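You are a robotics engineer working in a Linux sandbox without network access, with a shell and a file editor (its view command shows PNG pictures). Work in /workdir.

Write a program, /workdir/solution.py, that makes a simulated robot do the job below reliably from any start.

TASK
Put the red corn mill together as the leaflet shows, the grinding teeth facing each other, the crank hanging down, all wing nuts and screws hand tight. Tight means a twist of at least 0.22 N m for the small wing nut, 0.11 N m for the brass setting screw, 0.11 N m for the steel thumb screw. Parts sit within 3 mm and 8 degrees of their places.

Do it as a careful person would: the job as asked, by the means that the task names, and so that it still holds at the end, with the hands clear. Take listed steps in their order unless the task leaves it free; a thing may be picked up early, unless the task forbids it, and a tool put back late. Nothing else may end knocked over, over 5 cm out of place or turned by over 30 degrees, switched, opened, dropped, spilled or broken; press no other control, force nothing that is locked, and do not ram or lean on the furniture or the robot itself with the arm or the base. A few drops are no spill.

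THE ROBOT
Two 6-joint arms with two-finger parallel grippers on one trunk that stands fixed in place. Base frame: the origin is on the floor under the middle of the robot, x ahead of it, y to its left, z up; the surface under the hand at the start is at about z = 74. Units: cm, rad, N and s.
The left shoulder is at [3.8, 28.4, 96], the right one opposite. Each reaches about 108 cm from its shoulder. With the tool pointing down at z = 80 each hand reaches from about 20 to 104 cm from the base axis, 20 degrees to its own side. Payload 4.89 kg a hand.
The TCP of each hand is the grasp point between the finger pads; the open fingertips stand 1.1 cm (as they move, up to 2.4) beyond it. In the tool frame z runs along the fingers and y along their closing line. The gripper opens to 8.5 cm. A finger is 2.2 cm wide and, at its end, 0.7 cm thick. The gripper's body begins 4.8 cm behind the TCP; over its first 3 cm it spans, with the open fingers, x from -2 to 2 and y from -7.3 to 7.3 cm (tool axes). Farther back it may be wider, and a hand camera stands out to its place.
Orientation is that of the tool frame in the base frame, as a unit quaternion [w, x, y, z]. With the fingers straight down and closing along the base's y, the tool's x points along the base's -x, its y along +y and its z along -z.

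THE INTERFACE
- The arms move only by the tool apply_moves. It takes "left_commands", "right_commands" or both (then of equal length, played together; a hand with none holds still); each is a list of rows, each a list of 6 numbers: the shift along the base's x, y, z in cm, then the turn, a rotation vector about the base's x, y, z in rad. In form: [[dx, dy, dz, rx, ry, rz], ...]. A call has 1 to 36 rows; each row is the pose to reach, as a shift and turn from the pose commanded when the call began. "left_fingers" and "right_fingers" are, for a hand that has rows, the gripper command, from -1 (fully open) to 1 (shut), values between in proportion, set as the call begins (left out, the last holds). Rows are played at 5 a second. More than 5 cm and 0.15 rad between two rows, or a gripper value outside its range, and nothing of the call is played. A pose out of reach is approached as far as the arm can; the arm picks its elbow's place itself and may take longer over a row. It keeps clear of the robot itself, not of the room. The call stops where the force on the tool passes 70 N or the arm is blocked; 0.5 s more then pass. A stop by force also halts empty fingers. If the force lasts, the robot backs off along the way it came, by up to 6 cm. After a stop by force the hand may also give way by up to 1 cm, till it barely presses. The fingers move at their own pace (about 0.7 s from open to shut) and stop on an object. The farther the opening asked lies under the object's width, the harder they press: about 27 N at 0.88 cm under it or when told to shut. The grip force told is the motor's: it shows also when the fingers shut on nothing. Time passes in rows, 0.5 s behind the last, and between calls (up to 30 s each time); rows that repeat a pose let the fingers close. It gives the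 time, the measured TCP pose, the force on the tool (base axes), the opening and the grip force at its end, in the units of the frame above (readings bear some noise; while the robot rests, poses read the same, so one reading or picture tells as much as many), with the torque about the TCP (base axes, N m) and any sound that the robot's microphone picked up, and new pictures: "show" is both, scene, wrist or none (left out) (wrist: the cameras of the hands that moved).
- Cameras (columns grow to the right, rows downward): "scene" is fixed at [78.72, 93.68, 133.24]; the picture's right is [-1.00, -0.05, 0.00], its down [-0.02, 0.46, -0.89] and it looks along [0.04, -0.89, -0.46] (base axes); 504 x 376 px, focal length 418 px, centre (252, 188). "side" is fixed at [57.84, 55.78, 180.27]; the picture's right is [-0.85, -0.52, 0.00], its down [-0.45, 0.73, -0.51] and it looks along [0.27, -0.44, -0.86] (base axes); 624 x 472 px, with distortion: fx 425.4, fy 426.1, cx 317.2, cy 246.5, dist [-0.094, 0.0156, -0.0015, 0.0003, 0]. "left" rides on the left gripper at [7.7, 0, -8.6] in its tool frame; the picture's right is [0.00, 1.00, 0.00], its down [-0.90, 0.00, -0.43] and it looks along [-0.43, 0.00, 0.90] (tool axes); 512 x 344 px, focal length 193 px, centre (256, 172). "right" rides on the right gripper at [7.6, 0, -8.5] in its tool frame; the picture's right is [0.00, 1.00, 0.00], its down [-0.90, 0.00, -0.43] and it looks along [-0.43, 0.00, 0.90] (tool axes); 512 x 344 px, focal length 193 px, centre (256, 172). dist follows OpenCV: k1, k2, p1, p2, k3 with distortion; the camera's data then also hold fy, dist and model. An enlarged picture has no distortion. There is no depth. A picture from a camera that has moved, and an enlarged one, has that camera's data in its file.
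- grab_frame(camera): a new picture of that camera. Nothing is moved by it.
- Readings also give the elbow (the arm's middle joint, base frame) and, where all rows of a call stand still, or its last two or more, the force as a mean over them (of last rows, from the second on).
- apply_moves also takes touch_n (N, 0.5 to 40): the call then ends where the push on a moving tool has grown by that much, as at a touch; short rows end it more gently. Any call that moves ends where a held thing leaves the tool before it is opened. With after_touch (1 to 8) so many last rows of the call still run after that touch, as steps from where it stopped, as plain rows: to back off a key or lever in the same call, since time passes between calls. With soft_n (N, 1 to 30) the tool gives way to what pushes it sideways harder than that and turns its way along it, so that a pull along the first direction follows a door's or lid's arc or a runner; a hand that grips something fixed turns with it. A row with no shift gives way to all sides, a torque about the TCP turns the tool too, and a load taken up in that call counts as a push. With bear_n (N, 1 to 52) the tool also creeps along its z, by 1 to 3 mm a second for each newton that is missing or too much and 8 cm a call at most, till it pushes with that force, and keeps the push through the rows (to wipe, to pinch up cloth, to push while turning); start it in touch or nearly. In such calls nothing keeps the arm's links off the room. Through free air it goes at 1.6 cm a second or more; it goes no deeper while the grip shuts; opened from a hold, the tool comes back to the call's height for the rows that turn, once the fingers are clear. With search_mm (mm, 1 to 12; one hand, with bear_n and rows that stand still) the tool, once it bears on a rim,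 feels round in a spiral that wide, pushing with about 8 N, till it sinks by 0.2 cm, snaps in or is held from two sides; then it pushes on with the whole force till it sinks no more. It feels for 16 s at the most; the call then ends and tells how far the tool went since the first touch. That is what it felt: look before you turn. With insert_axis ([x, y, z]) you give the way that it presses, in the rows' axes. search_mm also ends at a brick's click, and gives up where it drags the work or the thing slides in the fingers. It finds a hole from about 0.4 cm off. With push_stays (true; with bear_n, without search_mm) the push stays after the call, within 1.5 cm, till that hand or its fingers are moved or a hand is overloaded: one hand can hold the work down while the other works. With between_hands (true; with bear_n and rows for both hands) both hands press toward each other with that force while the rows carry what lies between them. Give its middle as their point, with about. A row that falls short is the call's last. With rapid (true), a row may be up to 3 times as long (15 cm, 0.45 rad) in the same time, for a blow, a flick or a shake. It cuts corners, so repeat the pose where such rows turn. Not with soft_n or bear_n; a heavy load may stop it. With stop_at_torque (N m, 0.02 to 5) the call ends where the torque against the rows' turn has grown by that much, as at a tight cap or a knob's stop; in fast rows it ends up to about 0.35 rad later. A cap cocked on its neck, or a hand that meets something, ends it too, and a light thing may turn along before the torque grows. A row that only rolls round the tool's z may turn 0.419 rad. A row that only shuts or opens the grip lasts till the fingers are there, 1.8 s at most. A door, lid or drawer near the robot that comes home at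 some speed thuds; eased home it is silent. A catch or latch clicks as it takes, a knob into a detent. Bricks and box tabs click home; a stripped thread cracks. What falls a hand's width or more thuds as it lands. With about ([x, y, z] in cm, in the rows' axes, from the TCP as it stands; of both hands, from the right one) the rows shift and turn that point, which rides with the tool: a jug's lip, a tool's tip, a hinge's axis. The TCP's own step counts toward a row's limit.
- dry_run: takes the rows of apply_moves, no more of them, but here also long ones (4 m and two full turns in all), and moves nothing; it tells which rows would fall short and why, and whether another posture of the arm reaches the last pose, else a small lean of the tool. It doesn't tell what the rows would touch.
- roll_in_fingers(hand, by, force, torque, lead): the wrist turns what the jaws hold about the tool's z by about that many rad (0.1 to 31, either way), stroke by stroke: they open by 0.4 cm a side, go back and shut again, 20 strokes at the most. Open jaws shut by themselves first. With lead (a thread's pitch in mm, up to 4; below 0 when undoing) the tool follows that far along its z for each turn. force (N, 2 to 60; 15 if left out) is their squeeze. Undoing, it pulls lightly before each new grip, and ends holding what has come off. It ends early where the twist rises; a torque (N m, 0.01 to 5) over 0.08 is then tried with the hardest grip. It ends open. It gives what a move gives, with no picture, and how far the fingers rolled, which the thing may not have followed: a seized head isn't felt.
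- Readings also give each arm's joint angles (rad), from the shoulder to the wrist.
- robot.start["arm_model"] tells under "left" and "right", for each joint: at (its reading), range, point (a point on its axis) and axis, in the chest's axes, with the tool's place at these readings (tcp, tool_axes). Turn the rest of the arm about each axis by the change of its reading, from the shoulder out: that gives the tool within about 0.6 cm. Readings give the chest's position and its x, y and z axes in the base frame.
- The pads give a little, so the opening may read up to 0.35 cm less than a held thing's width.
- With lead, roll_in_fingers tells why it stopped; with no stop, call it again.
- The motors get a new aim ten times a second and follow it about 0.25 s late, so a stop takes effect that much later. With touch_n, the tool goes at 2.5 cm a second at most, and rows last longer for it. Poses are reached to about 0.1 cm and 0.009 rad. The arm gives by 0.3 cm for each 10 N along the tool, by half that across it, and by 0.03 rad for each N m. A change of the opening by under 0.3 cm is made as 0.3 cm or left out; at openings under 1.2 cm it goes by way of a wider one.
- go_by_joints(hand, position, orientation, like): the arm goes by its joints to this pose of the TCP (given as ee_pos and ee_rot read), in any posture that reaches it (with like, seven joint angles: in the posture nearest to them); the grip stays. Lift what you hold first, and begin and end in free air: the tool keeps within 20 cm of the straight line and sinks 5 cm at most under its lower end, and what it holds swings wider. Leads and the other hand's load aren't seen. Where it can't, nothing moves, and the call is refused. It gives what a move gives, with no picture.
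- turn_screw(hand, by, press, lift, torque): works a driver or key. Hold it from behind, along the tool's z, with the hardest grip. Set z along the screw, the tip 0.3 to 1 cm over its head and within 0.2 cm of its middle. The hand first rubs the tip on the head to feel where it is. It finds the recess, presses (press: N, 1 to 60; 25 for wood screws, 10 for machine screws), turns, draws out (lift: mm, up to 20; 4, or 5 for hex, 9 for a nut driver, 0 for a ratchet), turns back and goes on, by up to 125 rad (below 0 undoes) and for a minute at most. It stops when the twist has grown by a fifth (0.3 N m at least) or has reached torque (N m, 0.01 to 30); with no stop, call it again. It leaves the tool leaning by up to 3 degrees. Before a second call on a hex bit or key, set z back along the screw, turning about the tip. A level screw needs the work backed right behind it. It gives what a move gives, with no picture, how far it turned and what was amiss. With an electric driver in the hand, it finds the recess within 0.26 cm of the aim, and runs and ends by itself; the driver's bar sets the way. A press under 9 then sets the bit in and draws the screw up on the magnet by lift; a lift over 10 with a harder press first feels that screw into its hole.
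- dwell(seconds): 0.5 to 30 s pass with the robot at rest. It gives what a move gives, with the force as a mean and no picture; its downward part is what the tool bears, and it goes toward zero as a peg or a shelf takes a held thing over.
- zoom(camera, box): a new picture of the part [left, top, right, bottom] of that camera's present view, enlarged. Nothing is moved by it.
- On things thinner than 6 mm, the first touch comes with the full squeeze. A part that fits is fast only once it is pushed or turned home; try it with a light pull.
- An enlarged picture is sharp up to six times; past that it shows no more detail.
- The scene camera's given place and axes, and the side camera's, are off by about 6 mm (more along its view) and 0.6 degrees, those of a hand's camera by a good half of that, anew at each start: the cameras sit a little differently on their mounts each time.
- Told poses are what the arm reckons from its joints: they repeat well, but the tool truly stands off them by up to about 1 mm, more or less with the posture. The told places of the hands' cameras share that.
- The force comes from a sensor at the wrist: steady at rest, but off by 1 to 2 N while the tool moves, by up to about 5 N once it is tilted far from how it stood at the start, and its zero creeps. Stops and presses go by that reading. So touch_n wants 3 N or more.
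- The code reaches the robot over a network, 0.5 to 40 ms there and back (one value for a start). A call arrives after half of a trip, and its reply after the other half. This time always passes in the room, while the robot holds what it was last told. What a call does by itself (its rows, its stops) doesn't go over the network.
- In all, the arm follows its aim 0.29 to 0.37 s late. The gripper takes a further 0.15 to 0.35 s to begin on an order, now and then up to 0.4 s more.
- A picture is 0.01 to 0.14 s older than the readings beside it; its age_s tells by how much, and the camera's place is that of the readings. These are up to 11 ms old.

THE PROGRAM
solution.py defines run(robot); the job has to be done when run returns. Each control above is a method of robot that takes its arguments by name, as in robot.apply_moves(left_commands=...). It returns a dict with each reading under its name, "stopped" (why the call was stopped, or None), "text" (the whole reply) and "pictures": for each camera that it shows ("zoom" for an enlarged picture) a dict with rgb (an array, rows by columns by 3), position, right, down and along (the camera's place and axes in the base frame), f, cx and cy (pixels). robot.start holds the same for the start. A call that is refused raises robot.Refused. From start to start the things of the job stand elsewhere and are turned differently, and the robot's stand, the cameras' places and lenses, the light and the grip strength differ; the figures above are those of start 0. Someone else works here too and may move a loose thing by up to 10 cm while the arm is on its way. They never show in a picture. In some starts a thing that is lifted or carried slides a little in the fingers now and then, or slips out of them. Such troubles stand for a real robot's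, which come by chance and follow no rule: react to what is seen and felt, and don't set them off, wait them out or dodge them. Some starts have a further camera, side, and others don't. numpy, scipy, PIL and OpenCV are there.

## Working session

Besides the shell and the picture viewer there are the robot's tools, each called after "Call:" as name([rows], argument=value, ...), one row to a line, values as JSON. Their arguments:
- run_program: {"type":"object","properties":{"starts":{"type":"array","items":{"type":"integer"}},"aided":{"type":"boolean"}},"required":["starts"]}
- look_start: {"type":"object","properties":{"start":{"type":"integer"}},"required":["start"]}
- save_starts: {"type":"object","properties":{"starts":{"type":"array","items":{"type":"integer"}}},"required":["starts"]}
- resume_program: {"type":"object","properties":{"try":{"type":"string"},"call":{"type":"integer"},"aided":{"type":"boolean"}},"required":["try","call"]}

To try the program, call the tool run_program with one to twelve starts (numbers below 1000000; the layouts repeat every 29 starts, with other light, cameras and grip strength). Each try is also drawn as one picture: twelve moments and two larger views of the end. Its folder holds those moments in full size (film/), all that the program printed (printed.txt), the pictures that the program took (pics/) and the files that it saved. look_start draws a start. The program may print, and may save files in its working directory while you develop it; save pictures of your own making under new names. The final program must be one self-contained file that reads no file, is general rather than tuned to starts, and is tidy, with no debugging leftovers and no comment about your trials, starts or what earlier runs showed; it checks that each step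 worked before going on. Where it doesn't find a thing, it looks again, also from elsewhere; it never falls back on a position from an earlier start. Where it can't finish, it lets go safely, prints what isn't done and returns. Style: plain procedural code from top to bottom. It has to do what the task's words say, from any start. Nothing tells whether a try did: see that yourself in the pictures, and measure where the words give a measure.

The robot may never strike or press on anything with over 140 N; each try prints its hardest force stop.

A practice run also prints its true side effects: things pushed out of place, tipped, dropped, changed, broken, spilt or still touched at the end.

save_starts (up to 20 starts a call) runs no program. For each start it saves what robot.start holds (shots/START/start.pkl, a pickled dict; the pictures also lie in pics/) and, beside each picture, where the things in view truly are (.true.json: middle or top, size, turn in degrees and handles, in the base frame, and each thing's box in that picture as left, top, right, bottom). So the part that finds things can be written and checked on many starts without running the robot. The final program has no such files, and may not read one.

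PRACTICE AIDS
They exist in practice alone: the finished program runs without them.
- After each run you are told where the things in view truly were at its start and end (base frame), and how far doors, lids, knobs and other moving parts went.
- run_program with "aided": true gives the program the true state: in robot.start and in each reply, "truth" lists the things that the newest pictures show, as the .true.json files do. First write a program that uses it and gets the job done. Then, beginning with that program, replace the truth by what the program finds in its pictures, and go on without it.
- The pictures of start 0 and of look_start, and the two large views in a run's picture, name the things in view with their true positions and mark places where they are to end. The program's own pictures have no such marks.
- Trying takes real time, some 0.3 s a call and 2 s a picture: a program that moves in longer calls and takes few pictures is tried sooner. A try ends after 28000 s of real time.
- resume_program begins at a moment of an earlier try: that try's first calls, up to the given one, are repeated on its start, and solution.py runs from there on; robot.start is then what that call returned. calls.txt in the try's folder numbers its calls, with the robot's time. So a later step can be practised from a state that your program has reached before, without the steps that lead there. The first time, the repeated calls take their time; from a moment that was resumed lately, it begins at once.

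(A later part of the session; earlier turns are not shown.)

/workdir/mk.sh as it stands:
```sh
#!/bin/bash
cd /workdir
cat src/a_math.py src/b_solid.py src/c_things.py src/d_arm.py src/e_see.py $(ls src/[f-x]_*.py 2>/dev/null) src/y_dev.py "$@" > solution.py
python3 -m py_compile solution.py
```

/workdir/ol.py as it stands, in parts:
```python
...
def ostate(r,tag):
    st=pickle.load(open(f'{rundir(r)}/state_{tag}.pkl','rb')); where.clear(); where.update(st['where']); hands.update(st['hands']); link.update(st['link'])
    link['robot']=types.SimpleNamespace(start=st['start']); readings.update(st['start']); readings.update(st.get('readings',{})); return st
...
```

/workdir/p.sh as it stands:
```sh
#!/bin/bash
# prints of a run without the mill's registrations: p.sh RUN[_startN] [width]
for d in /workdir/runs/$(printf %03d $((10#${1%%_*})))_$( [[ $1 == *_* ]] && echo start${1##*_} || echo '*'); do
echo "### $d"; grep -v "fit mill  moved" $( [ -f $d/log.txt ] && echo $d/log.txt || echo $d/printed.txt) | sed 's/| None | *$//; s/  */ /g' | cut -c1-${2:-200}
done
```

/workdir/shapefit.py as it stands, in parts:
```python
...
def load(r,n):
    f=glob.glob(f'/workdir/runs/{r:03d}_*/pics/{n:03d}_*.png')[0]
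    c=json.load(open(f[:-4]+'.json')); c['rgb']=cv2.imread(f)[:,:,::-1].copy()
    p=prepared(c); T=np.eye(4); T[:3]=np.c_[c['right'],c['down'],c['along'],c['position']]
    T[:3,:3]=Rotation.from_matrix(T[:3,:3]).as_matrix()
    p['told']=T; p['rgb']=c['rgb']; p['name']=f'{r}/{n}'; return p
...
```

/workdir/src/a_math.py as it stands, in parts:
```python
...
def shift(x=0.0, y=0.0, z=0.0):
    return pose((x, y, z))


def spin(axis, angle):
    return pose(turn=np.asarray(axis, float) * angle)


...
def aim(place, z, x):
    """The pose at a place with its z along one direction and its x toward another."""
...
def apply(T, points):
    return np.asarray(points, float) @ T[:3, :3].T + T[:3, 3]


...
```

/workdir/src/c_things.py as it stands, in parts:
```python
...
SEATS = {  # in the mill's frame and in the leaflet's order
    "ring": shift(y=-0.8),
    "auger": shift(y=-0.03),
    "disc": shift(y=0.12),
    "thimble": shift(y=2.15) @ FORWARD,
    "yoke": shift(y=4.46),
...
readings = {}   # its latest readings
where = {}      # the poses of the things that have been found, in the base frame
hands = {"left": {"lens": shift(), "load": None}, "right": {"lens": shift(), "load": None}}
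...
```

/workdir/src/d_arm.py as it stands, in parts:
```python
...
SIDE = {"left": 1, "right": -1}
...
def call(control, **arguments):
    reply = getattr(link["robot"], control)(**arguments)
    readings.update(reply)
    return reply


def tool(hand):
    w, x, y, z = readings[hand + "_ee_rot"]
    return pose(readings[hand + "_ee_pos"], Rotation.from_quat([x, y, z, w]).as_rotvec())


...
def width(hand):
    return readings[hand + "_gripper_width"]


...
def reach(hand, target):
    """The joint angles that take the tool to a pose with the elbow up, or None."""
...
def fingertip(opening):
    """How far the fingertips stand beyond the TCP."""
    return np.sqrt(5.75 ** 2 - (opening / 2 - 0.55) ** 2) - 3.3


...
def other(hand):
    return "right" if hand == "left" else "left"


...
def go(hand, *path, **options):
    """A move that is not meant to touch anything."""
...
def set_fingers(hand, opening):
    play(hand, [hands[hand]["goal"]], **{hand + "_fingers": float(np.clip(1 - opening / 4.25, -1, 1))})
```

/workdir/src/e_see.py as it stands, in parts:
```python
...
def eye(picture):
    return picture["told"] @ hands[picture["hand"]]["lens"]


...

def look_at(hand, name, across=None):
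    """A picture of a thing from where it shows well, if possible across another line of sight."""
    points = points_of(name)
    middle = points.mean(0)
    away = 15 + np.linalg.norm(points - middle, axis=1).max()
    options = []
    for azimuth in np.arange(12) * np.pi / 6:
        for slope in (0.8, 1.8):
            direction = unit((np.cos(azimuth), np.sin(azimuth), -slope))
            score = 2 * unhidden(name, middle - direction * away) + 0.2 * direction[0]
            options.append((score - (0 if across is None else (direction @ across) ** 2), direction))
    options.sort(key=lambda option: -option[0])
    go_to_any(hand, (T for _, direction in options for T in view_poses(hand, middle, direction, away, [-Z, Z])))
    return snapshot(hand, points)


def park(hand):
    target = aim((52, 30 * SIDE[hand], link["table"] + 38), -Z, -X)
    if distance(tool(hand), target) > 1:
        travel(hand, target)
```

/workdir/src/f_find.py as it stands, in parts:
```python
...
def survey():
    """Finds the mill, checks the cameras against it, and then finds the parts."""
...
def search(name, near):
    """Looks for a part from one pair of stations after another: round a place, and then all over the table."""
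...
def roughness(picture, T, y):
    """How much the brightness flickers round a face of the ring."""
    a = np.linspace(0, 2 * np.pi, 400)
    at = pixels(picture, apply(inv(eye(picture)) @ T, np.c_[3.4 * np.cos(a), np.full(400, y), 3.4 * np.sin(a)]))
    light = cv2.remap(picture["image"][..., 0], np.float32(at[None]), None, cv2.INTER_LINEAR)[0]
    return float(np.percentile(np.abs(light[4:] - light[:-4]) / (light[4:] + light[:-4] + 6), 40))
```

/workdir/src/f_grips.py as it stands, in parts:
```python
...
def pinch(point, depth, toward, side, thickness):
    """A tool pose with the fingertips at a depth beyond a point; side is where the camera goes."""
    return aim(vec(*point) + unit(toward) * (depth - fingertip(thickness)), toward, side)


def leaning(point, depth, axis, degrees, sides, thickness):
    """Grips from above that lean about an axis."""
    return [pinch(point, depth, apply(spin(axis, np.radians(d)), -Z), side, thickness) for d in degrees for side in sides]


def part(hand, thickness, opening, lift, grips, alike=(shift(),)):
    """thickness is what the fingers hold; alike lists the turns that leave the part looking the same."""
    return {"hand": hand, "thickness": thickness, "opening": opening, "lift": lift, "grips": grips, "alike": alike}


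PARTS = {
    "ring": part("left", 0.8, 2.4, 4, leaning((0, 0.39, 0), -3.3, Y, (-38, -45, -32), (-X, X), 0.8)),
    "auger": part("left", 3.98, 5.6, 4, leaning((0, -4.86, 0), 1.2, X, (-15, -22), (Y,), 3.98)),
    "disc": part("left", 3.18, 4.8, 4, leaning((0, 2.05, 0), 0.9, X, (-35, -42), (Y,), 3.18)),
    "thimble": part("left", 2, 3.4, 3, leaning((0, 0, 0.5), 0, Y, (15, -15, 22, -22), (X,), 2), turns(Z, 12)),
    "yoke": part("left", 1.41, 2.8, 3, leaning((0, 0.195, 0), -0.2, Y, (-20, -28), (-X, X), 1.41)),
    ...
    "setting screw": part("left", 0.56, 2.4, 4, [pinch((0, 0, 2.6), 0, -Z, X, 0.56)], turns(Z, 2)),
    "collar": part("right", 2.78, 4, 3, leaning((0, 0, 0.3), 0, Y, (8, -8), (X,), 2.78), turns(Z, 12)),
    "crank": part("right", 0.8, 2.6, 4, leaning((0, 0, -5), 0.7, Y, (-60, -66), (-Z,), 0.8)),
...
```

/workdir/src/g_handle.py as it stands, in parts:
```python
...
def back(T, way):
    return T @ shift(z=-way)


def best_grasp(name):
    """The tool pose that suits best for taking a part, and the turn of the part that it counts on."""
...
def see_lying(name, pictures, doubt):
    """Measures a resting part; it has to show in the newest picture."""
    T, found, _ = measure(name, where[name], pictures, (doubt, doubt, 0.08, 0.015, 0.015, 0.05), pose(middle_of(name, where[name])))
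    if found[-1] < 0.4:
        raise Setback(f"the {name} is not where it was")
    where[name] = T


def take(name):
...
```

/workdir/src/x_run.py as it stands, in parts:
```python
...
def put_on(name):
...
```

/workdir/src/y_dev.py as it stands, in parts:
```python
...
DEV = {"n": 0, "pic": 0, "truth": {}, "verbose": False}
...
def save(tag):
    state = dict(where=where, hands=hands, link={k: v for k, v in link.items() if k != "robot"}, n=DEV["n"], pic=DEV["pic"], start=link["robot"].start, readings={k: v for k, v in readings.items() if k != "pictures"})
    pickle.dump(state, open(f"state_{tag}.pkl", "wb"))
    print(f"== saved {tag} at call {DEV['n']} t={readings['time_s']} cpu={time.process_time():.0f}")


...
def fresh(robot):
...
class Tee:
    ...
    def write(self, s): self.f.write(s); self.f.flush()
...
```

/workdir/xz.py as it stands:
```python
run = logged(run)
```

```bash
cd /workdir; ./p.sh 22_4 170 | head -220
```

```text
### /workdir/runs/022_start4
 #26 spot mill (array([85.3, 0.4, 90.7]), array([ 0. , -0.01, -0.01])) 0.42
 #26 fit mill at [85.48 0.7 90.4 ] moved [ 0.15 0.32 -0.27] 0.018 found [0.87 0.41] [1]
 #47 fit mill at [85.3 0.51 90.63] moved [-0.2 -0.11 -0. ] 0.006 found [0.81 0.41] [2]
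 #47 fit mill at [85.52 0.84 90.46] moved [ 0.02 0.22 -0.17] 0.009 found [0.78 0.41] [4]
 #47 fit mill at [85.63 0.36 90.6 ] moved [ 0.13 -0.25 -0.03] 0.004 found [0.82 0.45] [6]
 #47 fit mill at [85.62 0.37 90.5 ] moved [ 0.12 -0.25 -0.13] 0.003 found [0.87 0.42] [7]
 #47 fit mill at [85.36 0.39 90.52] moved [-0.14 -0.23 -0.12] 0.003 found [0.86 0.35] [8]
 #47 spot hopper (array([ 70.2, -47.3, 74. ]), array([-0. , -0.01, -0.01])) 0.29
 #47 spot cover (array([ 97. , -36.3, 73.9]), array([0. , 0. , 0.01])) 0.34
 #47 spot crank (array([ 75.7, -26.3, 75.3]), array([-0.11, 1.57, 0.1 ])) 0.45
 #47 spot auger (array([70.3, 34.6, 77.7]), array([ 0. , 0.02, -0. ])) 0.35
 #47 spot ring (array([80.6, 35.5, 78.9]), array([ 0. , 0.02, -3.14])) 0.41
 #47 spot disc (array([80.6, 27.8, 79. ]), array([-0., -0., -0.])) 0.34
 #47 spot guard (array([70.6, 3.7, 76.9]), array([-0.02, 0.01, 0. ])) 0.39
 #47 spot yoke (array([82.2, 22.5, 76. ]), array([ 0.02, 0. , -0.08])) 0.47
 #47 spot collar (array([70.6, -2.7, 74.9]), array([ 0., -0., 0.])) 0.4
 #47 spot thimble (array([ 74.8, -12.3, 74.9]), array([ 0., -0., 0.])) 0.44
 #47 spot thumb screw (array([ 70.6, -14.3, 75.1]), array([0. , 0. , 1.57])) 0.35
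 #47 spot setting screw (array([91.6, 24.4, 75.1]), array([0. , 0. , 1.57])) 0.29
 #47 spot first wing nut (array([89.2, 34.8, 74.9]), array([ 0. , -0. , 1.17])) 0.36
 #47 spot second wing nut (array([88. , 29.2, 74.9]), array([ 0. , -0. , 1.2])) 0.34
== saved cal at call 47 t=70.2 cpu=95
 #50 fit ring at [80.52 34.64 78.98] moved [-0.07 -0.17 0.04] 0.014 found [0.85 0.38] [10]
 #52 fit ring at [80.52 34.64 78.97] moved [-0. -0.01 -0.01] 0.001 found [0.86 0.96 0.47] [11]
 #59 fit ring off seat [ 0.02 2.29 -0. ] [ 0.002 -0.006 -0.001] moved [0. 0.04 0.02] 0.011 found [0.96 0.88 0.43] [13]
 #62 fit ring off seat [ 0. 1.36 -0.02] [ 0.005 -0.006 -0.002] moved [ 0. 0.04 -0.01] 0.003 found [0.96 0.8 0.46] [15]
 #69 fit ring off seat [ 0.01 0.01 -0.1 ] [0.002 0.006 0. ] moved [ 0.04 -0.02 -0.11] 0.009 found [0.98 0.99 0.5 ] [17]
== saved ring at call 69 t=140.6 cpu=102
 #73 fit auger at [70.23 34.49 77.77] moved [-0.05 -0.09 0.05] 0.004 found [0.9 0.37] [18]
 #75 fit auger at [70.21 34.5 77.76] moved [-0.03 0.01 -0.01] 0.013 found [0.92 0.83 0.34] [19]
 #82 fit auger off seat [ 0.01 19.29 -0.04] [-0.006 0.009 -0.006] moved [ 0.06 -0. -0.04] 0.011 found [0.85 0.76 0.31] [21]
 #85 fit auger off seat [-0.03 18.26 -0. ] [0.002 0.016 0.004] moved [-0.01 0.04 -0.02] 0.012 found [0.85 0.76 0.31] [23]
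 #89 fit auger off seat [ 0.06 12.04 -0.02] [ 0.001 0.009 -0.003] moved [-0. 0. -0.02] 0.010 found [0.86 0.76 0.31] [25]
 #95 fit auger off seat [ 0.07 6.65 -0.27] [-0.027 0.021 -0.004] moved [ 0.03 0.09 -0.22] 0.036 found [0.83 0.93 0.35] [27]
 #106 fit auger off seat [ 0.01 0.07 -0.05] [ 0.002 -0.007 -0.002] moved [-0.01 0.13 0.02] 0.010 found [0.78 0.95 0.41] [29]
== saved auger at call 106 t=213.7 cpu=116
 #110 fit disc at [80.57 27.73 78.99] moved [-0.01 -0.1 -0.02] 0.004 found [0.92 0.47] [30]
 #112 fit disc at [80.53 27.76 79.01] moved [-0.04 0.03 0.02] 0.004 found [0.93 0.86 0.38] [31]
 #119 fit disc off seat [-0. 4.88 0.08] [-0.002 -0.004 -0.006] moved [0. 0.09 0.03] 0.008 found [0.93 0.63 0.38] [33]
 #122 fit disc off seat [ 0. 3.74 -0.01] [-0.003 -0.004 -0.006] moved [0. 0.02 0. ] 0.003 found [0.93 0.69 0.38] [35]
 #129 fit disc off seat [ 0.05 0.01 -0.1 ] [-0. 0.005 -0.001] moved [-0. -0.02 -0.02] 0.008 found [0.8 0.93 0.39] [37]
== saved disc at call 129 t=259.9 cpu=126
 #134 fit thimble at [ 74.78 -12.38 74.96] moved [ 0.02 -0.04 0.06] 0.005 found [0.93 0.5 ] [38]
 #136 fit thimble at [ 74.78 -12.4 74.97] moved [-0. -0.01 0.01] 0.003 found [0.92 0.94 0.51] [39]
 #144 fit thimble off seat [0.07 2.73 0.06] [ 0.002 -1.046 0.001] moved [0.01 0.03 0.03] 0.005 found [0.98 0.71 0.43] [41]
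 #147 fit thimble off seat [-0.09 1.66 0.02] [ 0.007 -1.043 0.007] moved [0.03 0.02 0. ] 0.007 found [0.96 0.76 0.41] [43]
 #154 fit thimble off seat [ 0.05 0.01 -0.09] [-0.001 -1.054 -0.005] moved [-0.01 0.02 -0.01] 0.009 found [0.89 0.8 0.49] [45]
== saved thimble at call 154 t=314.3 cpu=136
 #159 fit yoke at [82.19 22.46 76.04] moved [-0.03 -0.03 0.04] 0.006 found [0.78 0.4 ] [46]
 #161 fit yoke at [82.18 22.41 76.01] moved [-0.01 -0.05 -0.03] 0.006 found [0.79 0.91 0.47] [47]
 #168 fit yoke off seat [-0.03 3.13 0.05] [-0.004 -0. -0.007] moved [0.01 0.07 0.01] 0.007 found [0.81 0.88 0.44] [49]
 #171 fit yoke off seat [ 0.02 2.11 -0.04] [-0.01 0. 0.001] moved [0.03 0.01 0.03] 0.004 found [0.81 0.9 0.45] [51]
 #182 fit yoke off seat [ 0. 0.04 -0.07] [0.001 0. 0.001] moved [ 0. 0.04 -0.07] 0.001 found [0.88 0.88 0.44] [53]
== saved yoke at call 182 t=370.7 cpu=145
 #186 fit first wing nut at [89.03 34.6 74.95] moved [-0.16 -0.15 0.06] 0.014 found [0.93 0.42] [54]
 #188 fit first wing nut at [89.03 34.6 74.96] moved [-0.01 0.01 0. ] 0.003 found [0.93 0.87 0.49] [55]
 #196 fit first wing nut off seat [-0.03 2.18 -0.03] [ 0.003 -0.012 -0.011] moved [-0.03 0.08 -0.06] 0.012 found [0.87 0.69 0.4 ] [57]
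 #199 fit first wing nut off seat [ 0.04 1.08 -0.01] [ 0.005 -0.014 -0.009] moved [ 0.01 -0.01 0.02] 0.003 found [0.91 0.74 0.42] [59]
 felt [0. 0. 0.16 0.23 0.27 0.3 0.4 0.36]
 #259 fit first wing nut off seat [-0.01 0.04 0.02] [-0. 2.98 -0.002] moved [-0.01 0.04 0.02] 0.013 found [0.88 0.98 0.54] [61]
== saved first at call 259 t=562.9 cpu=156
 #264 fit second wing nut at [87.91 29.06 74.96] moved [-0.1 -0.15 0.06] 0.007 found [0.92 0.48] [62]
 #266 fit second wing nut at [87.9 29.08 74.95] moved [-0.01 0.02 -0. ] 0.002 found [0.92 0.86 0.46] [63]
 #274 fit second wing nut off seat [-0.12 2.17 0.14] [ 0.049 -0.005 -0.006] moved [-0.02 0.07 -0.06] 0.012 found [0.87 0.62 0.38] [65]
 #277 fit second wing nut off seat [0.02 1.11 0.01] [ 0.049 0.006 -0.001] moved [-0.03 0.01 0.03] 0.012 found [0.9 0.52 0.41] [67]
 felt [0. 0. 0.17 0.14 0.15 0.17 0.28 0.32 0.3 0.33 0.28 0.33 0.41]
 #342 fit second wing nut off seat [-0. 0.01 0.01] [-0.003 2.811 0.003] moved [-0. 0.01 0.01] 0.016 found [0.9 0.95 0.53] [69]
== saved second at call 342 t=771.4 cpu=169
 #347 fit setting screw at [91.43 24.27 75.21] moved [-0.12 -0.13 0.07] 0.011 found [0.73 0.39] [70]
 #349 fit setting screw at [91.49 24.36 75.15] moved [ 0.06 0.1 -0.05] 0.003 found [0.67 0.78 0.42] [71]
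 #357 fit setting screw off seat [-0.02 3.14 -0.07] [-0.004 -0.392 0.007] moved [-0.03 0.05 -0. ] 0.010 found [0.61 0.66 0.4 ] [73]
 #360 fit setting screw off seat [-0.05 2.08 -0.09] [-0. -0.398 -0.008] moved [-0.03 -0.03 -0.02] 0.016 found [0.62 0.73 0.4 ] [75]
 felt [0. 0. 0.13 0.12 0.15 0.14 0.16 0.18]
 #420 fit setting screw off seat [-0.03 0. -0.06] [ 0.01 2.828 -0.008] moved [-0.03 -0.04 0.01] 0.012 found [0.87 0.77 0.48] [77]
== saved setting at call 420 t=981.2 cpu=183
 #424 fit collar at [70.62 -2.78 74.94] moved [-0.02 -0.12 0.03] 0.005 found [0.92 0.52] [78]
 #426 fit collar at [70.62 -2.76 74.93] moved [ 0.01 0.01 -0.01] 0.018 found [0.91 0.85 0.52] [79]
 #434 fit collar off seat [-0.01 -5.18 -0.12] [-0.017 -1.577 0.004] moved [ 0.04 0.05 -0.16] 0.012 found [0.86 0.87 0.48] [81]
 #437 fit collar off seat [-0.01 -4.19 -0.01] [-0.006 -1.575 0.003] moved [-0.02 0. -0.02] 0.005 found [0.94 0.85 0.47] [83]
 #444 fit collar off seat [ 0.01 -0.03 -0.09] [-0.007 -1.574 0.009] moved [ 0.02 -0.01 -0.08] 0.011 found [1. 0.87 0.55] [85]
== saved collar at call 444 t=1036.1 cpu=193
 #448 fit crank at [ 75.56 -26.51 75.24] moved [-0.1 -0.18 -0.02] 0.006 found [0.86 0.45] [86]
 #450 fit crank at [ 75.54 -26.48 75.25] moved [-0.03 0.03 0.01] 0.002 found [0.85 0.9 0.48] [87]
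 #457 fit crank off seat [-0.15 -4.29 0.02] [ 0.002 -0.005 0.015] moved [-0.04 0.03 -0.03] 0.006 found [0.83 0.85 0.45] [89]
 #460 fit crank off seat [-0.02 -3.32 -0.04] [ 0.006 -0. 0. ] moved [-0.01 -0.01 -0.07] 0.002 found [0.78 0.85 0.45] [91]
 #467 fit crank off seat [ 0.04 -0.02 -0.06] [0.041 0.003 0.012] moved [ 0. -0.06 0.03] 0.040 found [0.81 0.9 0.47] [93]
== saved crank at call 467 t=1083.7 cpu=200
 #471 fit thumb screw at [ 70.52 -14.37 75.14] moved [-0.04 -0.08 0.05] 0.004 found [0.81 0.47] [94]
 #473 fit thumb screw at [ 70.52 -14.34 75.13] moved [-0. 0.03 -0.01] 0.006 found [0.8 0.77 0.48] [95]
 #481 fit thumb screw off seat [-0.1 -0.07 3.02] [ 0.041 0.053 -0.776] moved [-0.13 0.23 -0.04] 0.032 found [0.45 0.5 0.39] [97]
 #484 fit thumb screw off seat [ 0.04 -0.18 2.07] [ 0.025 0.044 -0.794] moved [ 0.05 -0.05 0.05] 0.026 found [0.65 0.59 0.39] [99]
 felt [0. 0. 0.04 0.16 0.17]
 #541 fit thumb screw off seat [-0.02 -0.09 -0.01] [ 0.026 -0.06 2.442] moved [-0.06 -0.05 0.05] 0.012 found [0.8 0.81 0.43] [101]
== saved thumb at call 541 t=1272.1 cpu=211
 #545 fit guard at [70.52 3.59 77.02] moved [-0.07 -0.09 0.09] 0.014 found [0.83 0.4 ] [102]
 #547 fit guard at [70.53 3.63 77. ] moved [ 0.01 0.04 -0.03] 0.008 found [0.83 0.81 0.38] [103]
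 #554 fit guard off seat [ 0.04 -0.01 3.3 ] [0.009 0.003 0.005] moved [ 0. 0.02 -0.04] 0.009 found [0.84 0.76 0.38] [105]
 #557 fit guard off seat [0.01 0.02 2.29] [ 0.005 -0. 0.004] moved [ 0.02 0.02 -0.04] 0.003 found [0.84 0.76 0.4 ] [107]
 #564 fit guard off seat [-0.02 -0.02 0.05] [-0.043 -0.002 0. ] moved [-0.03 -0. 0.07] 0.040 found [0.77 0.8 0.39] [109]
== saved guard at call 564 t=1320.8 cpu=224
 #568 fit hopper at [ 70.24 -47.48 74.01] moved [-0. -0.16 0. ] 0.018 found [0.73 0.38] [110]
 #571 fit hopper at [ 70.23 -47.46 74.01] moved [-0.01 0.02 -0. ] 0.061 found [0.7 0.82 0.36] [111]
 #578 fit hopper off seat [-0.05 -0.13 3.06] [-0.003 0.022 2.093] moved [ 0.01 -0.13 -0.14] 0.017 found [0.67 0.75 0.32] [113]
 #581 fit hopper off seat [0.04 0.01 2.32] [-0.002 -0.004 2.093] moved [ 0.02 0.03 -0.03] 0.002 found [0.7 0.79 0.34] [115]
 #588 fit hopper off seat [-0.05 0.04 0.03] [-0.003 0. 2.097] moved [-0.02 0.05 0.1 ] 0.003 found [0.78 0.83 0.35] [117]
== saved hopper at call 588 t=1371.3 cpu=231
 #593 fit cover at [ 96.96 -36.44 73.89] moved [ 0.01 -0.11 0.02] 0.014 found [0.85 0.41] [118]
 #595 fit cover at [ 96.96 -36.48 73.87] moved [ 0. -0.04 -0.03] 0.006 found [0.84 0.75 0.32] [119]
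 #603 fit cover off seat [0.01 0.04 2.5 ] [-0.006 0.008 2.624] moved [ 0.09 -0.02 -0. ] 0.004 found [0.79 0.88 0.34] [121]
 #606 fit cover off seat [-0.03 0.1 1.56] [-0.009 -0.003 2.615] moved [ 0.02 -0. 0. ] 0.001 found [0.83 0.86 0.34] [123]
 #613 fit cover off seat [-0.05 0.06 -0.09] [ 0.002 -0. 2.628] moved [0.03 0.06 0.01] 0.006 found [0.77 0.77 0.29] [125]
== saved cover at call 613 t=1423.6 cpu=239
ALL DONE
```

```bash
cd /workdir; ./p.sh 22_6 170 | tail -12; ls runs/022_start4 | grep -v fit | head -40; ls runs/022_start4/film; ls runs; ls shots; ls shots/4 shots/4/pics
```

```text
 #95 fit auger off seat [ 0.02 6.56 -0.26] [-0.025 0.014 -0.003] moved [ 0.03 0.05 -0.29] 0.036 found [0.87 0.89 0.37] [27]
 #106 fit auger off seat [ 0.03 0.06 -0.06] [ 0.001 -0.001 -0.003] moved [0.04 0.07 0.03] 0.003 found [0.84 0.86 0.46] [29]
== saved auger at call 106 t=216.8 cpu=117
 #110 fit disc at [80.57 27.66 79.05] moved [0.04 0.07 0. ] 0.001 found [0.94 0.52] [30]
 #112 fit disc at [80.53 27.67 79.05] moved [-0.03 0. -0. ] 0.002 found [0.95 0.87 0.44] [31]
 #119 fit disc off seat [ 0.06 4.71 -0.07] [ 0.015 0.002 -0.004] moved [ 0.08 -0.06 -0. ] 0.011 found [0.91 0.86 0.4 ] [33]
 #122 fit disc off seat [0.03 3.74 0.02] [-0.003 0.004 0.007] moved [0. 0.03 0.02] 0.003 found [0.91 0.87 0.42] [35]
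 #129 fit disc off seat [ 0.05 0.03 -0.09] [ 0.003 0.009 -0.001] moved [-0.04 -0.03 -0.09] 0.005 found [0.82 0.87 0.4 ] [37]
== saved disc at call 129 t=264.7 cpu=127
!! SETBACK thimble there is no room to take the thimble width 3.46 at [85.73 6.17 95.68] call 131
== saved trouble131 at call 131 t=272.8 cpu=128
[('brass thrust thimble', [82.7, 2.1, 75.8], -117.0)]
calls.txt
film
film.png
log.txt
pics
printed.txt
solution.py
state_auger.pkl
state_cal.pkl
state_collar.pkl
state_cover.pkl
state_crank.pkl
state_disc.pkl
state_first.pkl
state_guard.pkl
state_hopper.pkl
state_ring.pkl
state_second.pkl
state_setting.pkl
state_thimble.pkl
state_thumb.pkl
state_yoke.pkl
00_0s.png
01_63s.png
02_128s.png
03_189s.png
04_262s.png
05_368s.png
06_462s.png
07_638s.png
08_882s.png
09_1099s.png
10_1284s.png
11_1433s.png
002_start0
003_start0
004_start0
005_start0
006_start0
007_start0
008_start0
009_start0
010_start0
011_start0
012_start0
013_start0
014_start0
015_start0
016_start0
017_start0
018_start0
019_start0
020_start1
020_start2
020_start3
021_start4
021_start5
021_start6
021_start7
022_start4
022_start5
022_start6
0
1
10
11
12
13
14
15
16
17
18
19
2
3
4
5
6
7
8
9
shots/4:
pics
start.pkl

shots/4/pics:
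000_left.json
000_left.png
000_left.true.json
000_right.json
000_right.png
000_right.true.json
000_scene.json
000_scene.png
000_scene.true.json
000_side.json
000_side.png
000_side.true.json
```

View /workdir/runs/022_start4/film.png

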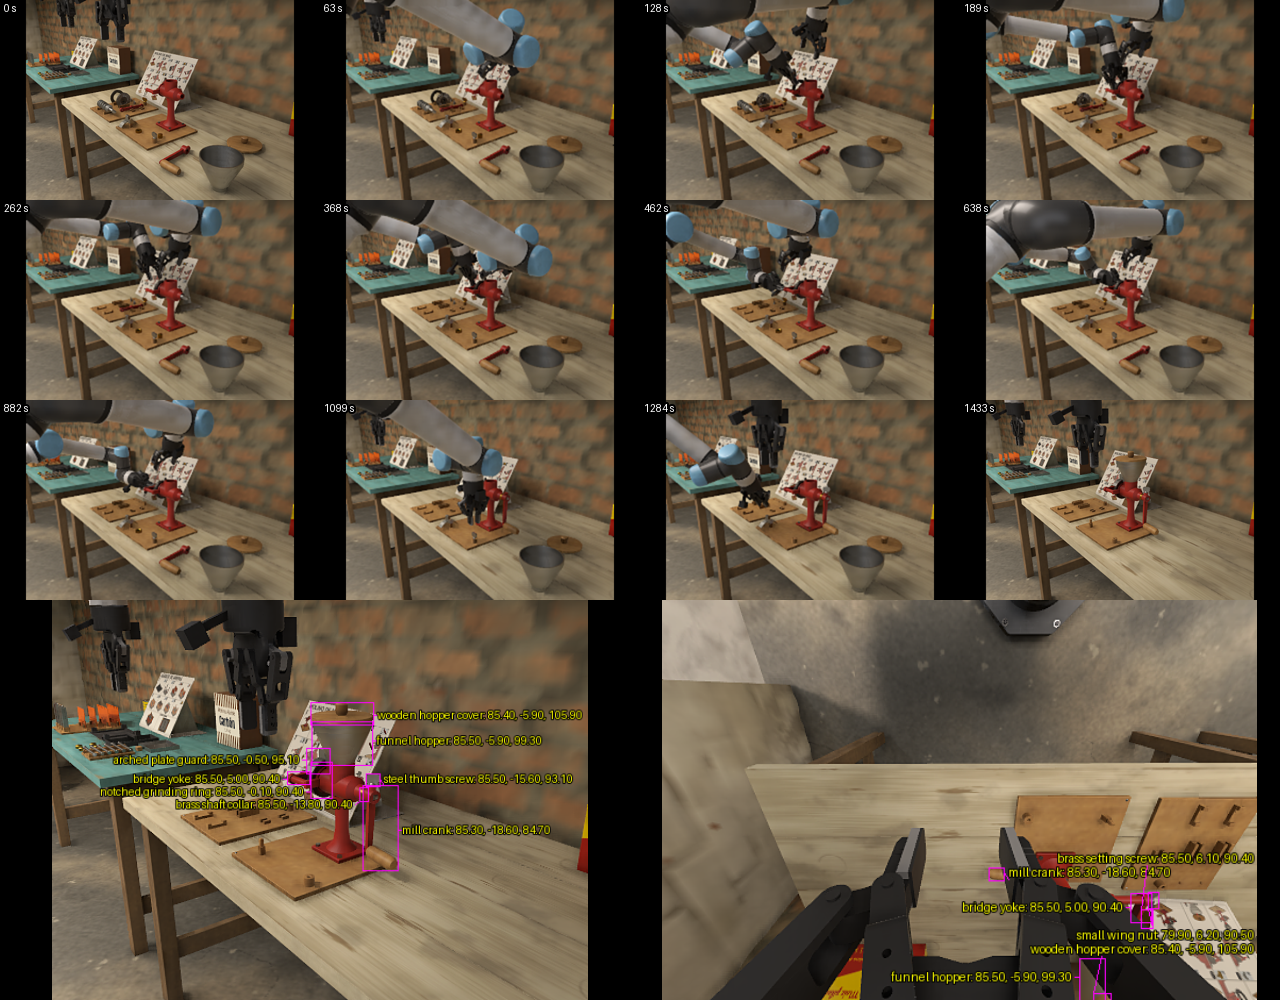

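```bash
cd /workdir; python3 - <<'E'
import json,glob
for s in range(20):
    seen={}
    for f in glob.glob(f'shots/{s}/pics/*.true.json'):
        d=json.load(open(f))
        d = d if isinstance(d,list) else d.get('things',d)
        for t in d:
            seen[(t['name'],tuple(t['centre']))]=t
    def g(n): return [ (c[0],c[1],t['yaw']) for (nn,c),t in seen.items() if n in nn]
    print(s,'thim',g('thimble'),'col',g('collar'),'yoke',g('yoke'),'nuts',g('wing'),'crank',g('crank'),'hop',g('funnel'),'cov',g('cover'))
print(set(n for n,c in seen))
E
```

```text
0 thim [(78.0, -6.7, -76.0)] col [(74.9, -12.8, -56.0)] yoke [(84.0, 20.2, 91.0)] nuts [(87.0, 27.2, -93.0), (90.9, 31.3, -108.0)] crank [(73.2, -27.7, -76.0)] hop [(69.1, -45.0, -95.0)] cov [(101.1, -34.1, -60.0)]
1 thim [(77.8, -3.9, -126.0)] col [(70.5, -7.9, -93.0)] yoke [(82.6, 22.9, 87.0)] nuts [(87.6, 36.5, -76.0), (90.2, 31.2, -95.0)] crank [(70.9, -27.2, -102.0)] hop [(70.0, -47.8, -68.0)] cov [(98.0, -36.1, -58.0)]
2 thim [(76.9, -7.1, -107.0)] col [(72.4, -0.8, -110.0)] yoke [(80.7, 23.9, 91.0)] nuts [(87.6, 34.0, -71.0), (91.5, 30.2, -90.0)] crank [(74.9, -25.2, -92.0)] hop [(70.3, -44.4, -107.0)] cov [(103.9, -32.5, -106.0)]
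3 thim [(75.7, -12.5, -86.0)] col [(77.6, -7.3, -108.0)] yoke [(83.5, 18.5, 103.0)] nuts [(90.5, 36.7, -95.0), (87.9, 31.3, -84.0)] crank [(72.7, -31.1, -80.0)] hop [(74.4, -47.4, -66.0)] cov [(92.4, -28.4, -99.0)]
4 thim [(74.7, -12.5, -77.0)] col [(70.6, -2.9, -102.0)] yoke [(82.2, 22.4, 87.0)] nuts [(87.9, 28.9, -112.0), (89.0, 34.5, -114.0)] crank [(70.5, -30.6, -82.0)] hop [(70.1, -47.6, -110.0)] cov [(96.9, -36.6, -64.0)]
5 thim [(79.1, -5.4, -79.0)] col [(73.1, -5.5, -72.0)] yoke [(81.1, 22.2, 82.0)] nuts [(87.8, 35.9, -100.0), (87.3, 27.9, -94.0)] crank [(73.0, -26.8, -100.0)] hop [(74.2, -47.3, -82.0)] cov [(104.4, -27.2, -113.0)]
6 thim [(82.7, 2.1, -117.0)] col [(70.6, -0.3, -92.0)] yoke [(81.7, 22.9, 111.0)] nuts [(87.6, 31.7, -91.0), (91.5, 30.2, -90.0)] crank [(74.3, -28.3, -87.0)] hop [(71.3, -46.8, -90.0)] cov [(101.2, -36.8, -68.0)]
7 thim [(77.0, -3.2, -93.0)] col [(74.6, -12.4, -107.0)] yoke [(80.9, 24.4, 89.0)] nuts [(89.6, 36.0, -97.0), (87.5, 30.7, -74.0)] crank [(72.4, -27.0, -100.0)] hop [(73.9, -48.5, -65.0)] cov [(91.2, -28.8, -96.0)]
8 thim [(81.8, 1.6, -112.0)] col [(74.6, -0.7, -102.0)] yoke [(84.0, 20.2, 91.0)] nuts [(90.0, 37.0, -98.0), (87.5, 26.1, -94.0)] crank [(71.1, -25.8, -107.0)] hop [(72.4, -47.5, -108.0)] cov [(97.8, -31.4, -57.0)]
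9 thim [(74.0, -2.1, -91.0)] col [(77.9, -9.6, -118.0)] yoke [(84.0, 20.2, 91.0)] nuts [(87.3, 30.4, -92.0), (90.6, 33.4, -90.0)] crank [(71.8, -26.3, -99.0)] hop [(72.3, -45.8, -113.0)] cov [(101.9, -27.1, -84.0)]
10 thim [(73.4, -2.9, -101.0)] col [(78.7, -8.0, -79.0)] yoke [(84.0, 20.2, 91.0)] nuts [(91.2, 37.5, -89.0), (88.0, 28.9, -78.0)] crank [(71.4, -30.8, -109.0)] hop [(70.9, -47.3, -91.0)] cov [(95.4, -41.3, -88.0)]
11 thim [(76.9, -3.8, -123.0)] col [(71.6, -4.9, -106.0)] yoke [(80.8, 22.0, 95.0)] nuts [(90.2, 36.8, -74.0), (87.4, 28.4, -109.0)] crank [(71.9, -28.8, -88.0)] hop [(71.9, -47.5, -79.0)] cov [(96.5, -35.1, -99.0)]
12 thim [(77.3, -1.4, -116.0)] col [(71.6, -1.1, -99.0)] yoke [(84.0, 20.2, 91.0)] nuts [(87.8, 35.4, -82.0), (87.5, 29.7, -73.0)] crank [(72.0, -30.8, -97.0)] hop [(72.0, -46.3, -84.0)] cov [(96.0, -38.3, -76.0)]
13 thim [(78.9, -3.2, -71.0)] col [(71.5, -3.1, -73.0)] yoke [(82.3, 22.4, 98.0)] nuts [(87.7, 36.6, -80.0), (89.7, 31.2, -84.0)] crank [(72.3, -27.1, -75.0)] hop [(75.8, -44.5, -94.0)] cov [(98.9, -36.9, -72.0)]
14 thim [(78.5, -9.9, -61.0)] col [(75.9, -2.5, -100.0)] yoke [(80.7, 23.3, 88.0)] nuts [(87.4, 36.5, -86.0), (90.1, 30.8, -81.0)] crank [(70.7, -25.7, -96.0)] hop [(72.3, -44.9, -121.0)] cov [(100.1, -26.5, -103.0)]
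15 thim [(68.9, -0.4, -83.0)] col [(71.8, -5.7, -80.0)] yoke [(84.0, 20.2, 91.0)] nuts [(87.1, 27.1, -96.0), (92.1, 32.9, -91.0)] crank [(68.7, -30.5, -89.0)] hop [(71.2, -47.6, -109.0)] cov [(90.2, -38.4, -51.0)]
16 thim [(75.2, -3.3, -58.0)] col [(68.9, -3.5, -85.0)] yoke [(84.0, 20.2, 91.0)] nuts [(87.9, 33.4, -101.0), (91.5, 30.2, -90.0)] crank [(71.0, -27.4, -73.0)] hop [(71.6, -45.3, -110.0)] cov [(98.3, -38.3, -70.0)]
17 thim [(78.6, -5.5, -95.0)] col [(74.4, -11.7, -95.0)] yoke [(81.9, 22.5, 96.0)] nuts [(87.8, 32.6, -104.0), (91.5, 30.2, -90.0)] crank [(69.9, -25.0, -103.0)] hop [(72.7, -46.8, -115.0)] cov [(97.0, -26.2, -118.0)]
18 thim [(84.2, 2.5, -53.0)] col [(74.2, -1.6, -56.0)] yoke [(84.0, 20.2, 91.0)] nuts [(78.4, 24.2, -89.0), (87.2, 31.7, -88.0)] crank [(70.7, -27.6, -88.0)] hop [(74.3, -46.0, -83.0)] cov [(94.3, -27.0, -100.0)]
19 thim [(73.4, -0.1, -103.0)] col [(76.2, -8.2, -104.0)] yoke [(81.4, 22.9, 95.0)] nuts [(90.6, 36.9, -104.0), (88.2, 30.5, -90.0)] crank [(72.9, -26.9, -65.0)] hop [(70.8, -46.2, -106.0)] cov [(94.5, -29.0, -60.0)]
{'hubbed grinding disc', 'mill crank', 'notched grinding ring', 'brass thrust thimble', 'funnel hopper', 'steel thumb screw', 'arched plate guard', 'small wing nut', 'brass shaft collar', 'brass setting screw', 'wooden hopper cover', 'bridge yoke', 'feed auger'}
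```

```bash
cd /workdir; python3 mont.py v/a.png 3 0.8 runs/022_start4/fit010.png runs/022_start4/fit011.png runs/022_start4/fit012.png runs/022_start4/fit013.png runs/022_start4/fit017.png runs/022_start4/fit030.png runs/022_start5/fit010.png runs/022_start5/fit017.png runs/022_start6/fit010.png; cat mont.py; ls runs/022_start4/pics | head -80 | tr '\n' ' '
```

```text
import sys,cv2,numpy as np
def mont(files,out,cols,scale=1.0,labels=None):
    ims=[cv2.imread(f) if isinstance(f,str) else f for f in files]
    ims=[cv2.resize(i,None,fx=scale,fy=scale,interpolation=cv2.INTER_AREA if scale<1 else cv2.INTER_CUBIC) for i in ims]
    h=max(i.shape[0] for i in ims);w=max(i.shape[1] for i in ims)
    rows=(len(ims)+cols-1)//cols
    M=np.zeros((rows*h,cols*w,3),np.uint8)
    for k,i in enumerate(ims):
        r,c=divmod(k,cols);M[r*h:r*h+i.shape[0],c*w:c*w+i.shape[1]]=i
        l=labels[k] if labels else (files[k][-28:] if isinstance(files[k],str) else str(k))
        cv2.putText(M,l,(c*w+3,r*h+12),0,0.4,(0,255,255),1)
    cv2.imwrite(out,M)
if __name__=='__main__':
    mont(sys.argv[4:],sys.argv[1],int(sys.argv[2]),float(sys.argv[3]))
000_left.json 000_left.png 000_right.json 000_right.png 000_scene.json 000_scene.png 000_side.json 000_side.png 003_zoom.json 003_zoom.png 004_zoom.json 004_zoom.png 005_zoom.json 005_zoom.png 006_zoom.json 006_zoom.png 007_zoom.json 007_zoom.png 008_zoom.json 008_zoom.png 009_zoom.json 009_zoom.png 010_zoom.json 010_zoom.png 011_zoom.json 011_zoom.png 012_zoom.json 012_zoom.png 013_zoom.json 013_zoom.png 014_zoom.json 014_zoom.png 015_zoom.json 015_zoom.png 016_zoom.json 016_zoom.png 017_zoom.json 017_zoom.png 018_zoom.json 018_zoom.png 019_zoom.json 019_zoom.png 020_zoom.json 020_zoom.png 021_zoom.json 021_zoom.png 022_zoom.json 022_zoom.png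 023_zoom.json 023_zoom.png 024_zoom.json 024_zoom.png 025_zoom.json 025_zoom.png 026_zoom.json 026_zoom.png 029_zoom.json 029_zoom.png 031_zoom.json 031_zoom.png 035_zoom.json 035_zoom.png 039_zoom.json 039_zoom.png 043_zoom.json 043_zoom.png 046_zoom.json 046_zoom.png 050_zoom.json 050_zoom.png 052_zoom.json 052_zoom.png 059_zoom.json 059_zoom.png 062_zoom.json 062_zoom.png 070_zoom.json 070_zoom.png 071_zoom.json 071_zoom.png 
```

View /workdir/v/a.png

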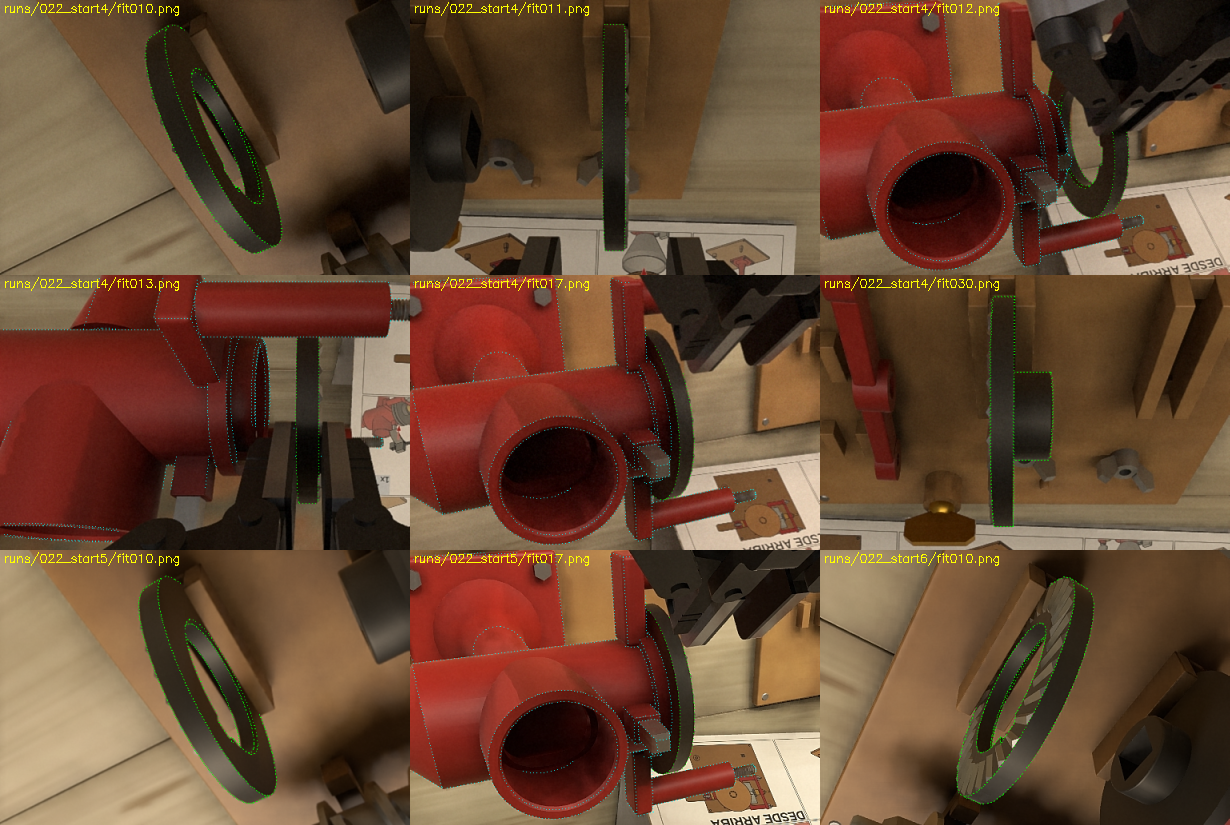

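```bash
cd /workdir; python3 - <<'E'
import re
s=open('src/f_grips.py').read()
s=s.replace('''def part(hand''','''def upright(low, degrees, thickness):
    """Grips on a standing round part that lean either way and keep the fingers' corners at a height."""
    leans = [side * np.radians(d) for d in degrees for side in (1, -1)]
    return [pinch((-0.5 * np.sin(a), 0, low + 1.1 * abs(np.sin(a))), 0, apply(spin(Y, -a), -Z), X, thickness) for a in leans]


def part(hand''')
s=s.replace('leaning((0, 0, 0.5), 0, Y, (15, -15, 22, -22), (X,), 2)','upright(0.2, (15, 25, 35, 45), 2)')
s=s.replace('leaning((0, 0, 0.3), 0, Y, (8, -8), (X,), 2.78)','upright(0.15, (8, 18, 30, 42), 2.78)')
open('src/f_grips.py','w').write(s)
E
cat > t5.py <<'E'
from ol import *
import ol
st=ostate((22,6),'trouble131')
g=PARTS['thimble']['grips'][6]; 
for sx in (1.1,-1.1): print(apply(g,(sx,1,fingertip(2))))
print(g)
for name in ('thimble','collar'):
    if name=='collar':
        ostate((22,4),'setting'); q=readings['left_joint angles']; 
    for x in (70,75,78,81,84,87,90):
        row=[]
        for y in (-16,-13,-8,-3,0,2,5):
            where[name]=shift(x,y,75)
            hand=PARTS[name]['hand']
            readings[other(hand)+'_joint angles']=np.insert(reach(other(hand),aim((52, 30 * SIDE[other(hand)], 112), -Z, -X)),2,0)
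            try:
                T,al=best_grasp(name); row.append('%3d'%np.degrees(np.arccos(-T[2,2])))
            except Setback: row.append('  -')
        print(name,x,*row)
E
time python3 t5.py
```

```text
[ 0.424 -1.     1.756]
[-1.131 -1.     0.2  ]
[[ 0.707  0.     0.707 -2.073]
 [ 0.    -1.     0.     0.   ]
 [ 0.707  0.    -0.707  2.698]
 [ 0.     0.     0.     1.   ]]
thimble 70  14  14  14  14  45  14   -
thimble 75  14  14  14  14  14  14  14
thimble 78  14  14  14  25  25  25  25
thimble 81  14  25  45  45  45  34  25
thimble 84  25  34   -   -  45  34  25
thimble 87  34  45   -   -  45  34  25
thimble 90  45   -   -   -  45  34  25
collar 70   7   7   7   7   7   7   -
collar 75   7   7   7   7   7   7   7
collar 78   7   7   7  17  17  17  29
collar 81   7  17  42  42  42  42  42
collar 84  29  29   -   -   -   -   -
collar 87  29  42   -   -   -   -   -
collar 90  17  29   -   -   -   -   -
real	2m8.601s
user	1m58.545s
sys	0m10.046s
```

```bash
cd /workdir; python3 - <<'E'
s=open('src/f_grips.py').read()
s=s.replace("(-0.5 * np.sin(a), 0, low","(0.5 * np.sin(a), 0, low")
open('src/f_grips.py','w').write(s)
s=open('src/e_see.py').read()
s=s.replace('''def look_at(hand, name, across=None):
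    """A picture of a thing from where it shows well, if possible across another line of sight."""''','''def look_at(hand, name, across=0 * Z, along=0 * Z):
    """A picture of a thing from where it shows well, if possible across one line of sight and along another."""''')
s=s.replace("options.append((score - (0 if across is None else (direction @ across) ** 2), direction))","options.append((score - (direction @ across) ** 2 + direction @ along, direction))")
open('src/e_see.py','w').write(s)
E
cat > x1.py <<'E'

def run(robot):
    fresh(robot)
    survey()
    if where["ring"][1, 1] < 0: where["ring"] = where["ring holder"] = where["ring"] @ shift(y=0.69) @ spin(Z, np.pi)
    save("cal")
    for side in (1, -1):
        p = look_at("left", "ring", along=-2 * side * where["ring"][:3, 1])
        see_lying("ring", [p], 0.25)
        print("!! rough", side, round(roughness(p, where["ring"], 0.35 + 0.35 * side), 4), eye(p)[:3, 2].round(2))
    for name in SEATS:
        hand = PARTS[name]["hand"]
        for attempt in range(4):
            try:
                if name not in where: search(name, None)
                if not hands[hand]["load"]:
                    take(name)
                put_on(name)
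                break
            except Setback as trouble:
                print("!! SETBACK", name, trouble, "width", width(hand), "at", tool(hand)[:3, 3], "call", DEV["n"])
                save("trouble%d" % DEV["n"])
                call("dwell", seconds=2); call("grab_frame", camera="scene")
                print("!!", [(t["centre"], t["yaw"]) for t in readings["truth"] if name.split()[-1] in t["name"]])
                if "not where it was" in str(trouble) or "is not between" in str(trouble):
                    set_fingers(hand, PARTS[name]["opening"]); go(hand, back(tool(hand), 5))
                    search(name, where.pop(name)[:3, 3])
                else:
                    return
        else:
            return
        save(name.split()[0])
    park("right"); park("left")
    print("ALL DONE")
E
./mk.sh x1.py xz.py
```

```text
(no output)
```

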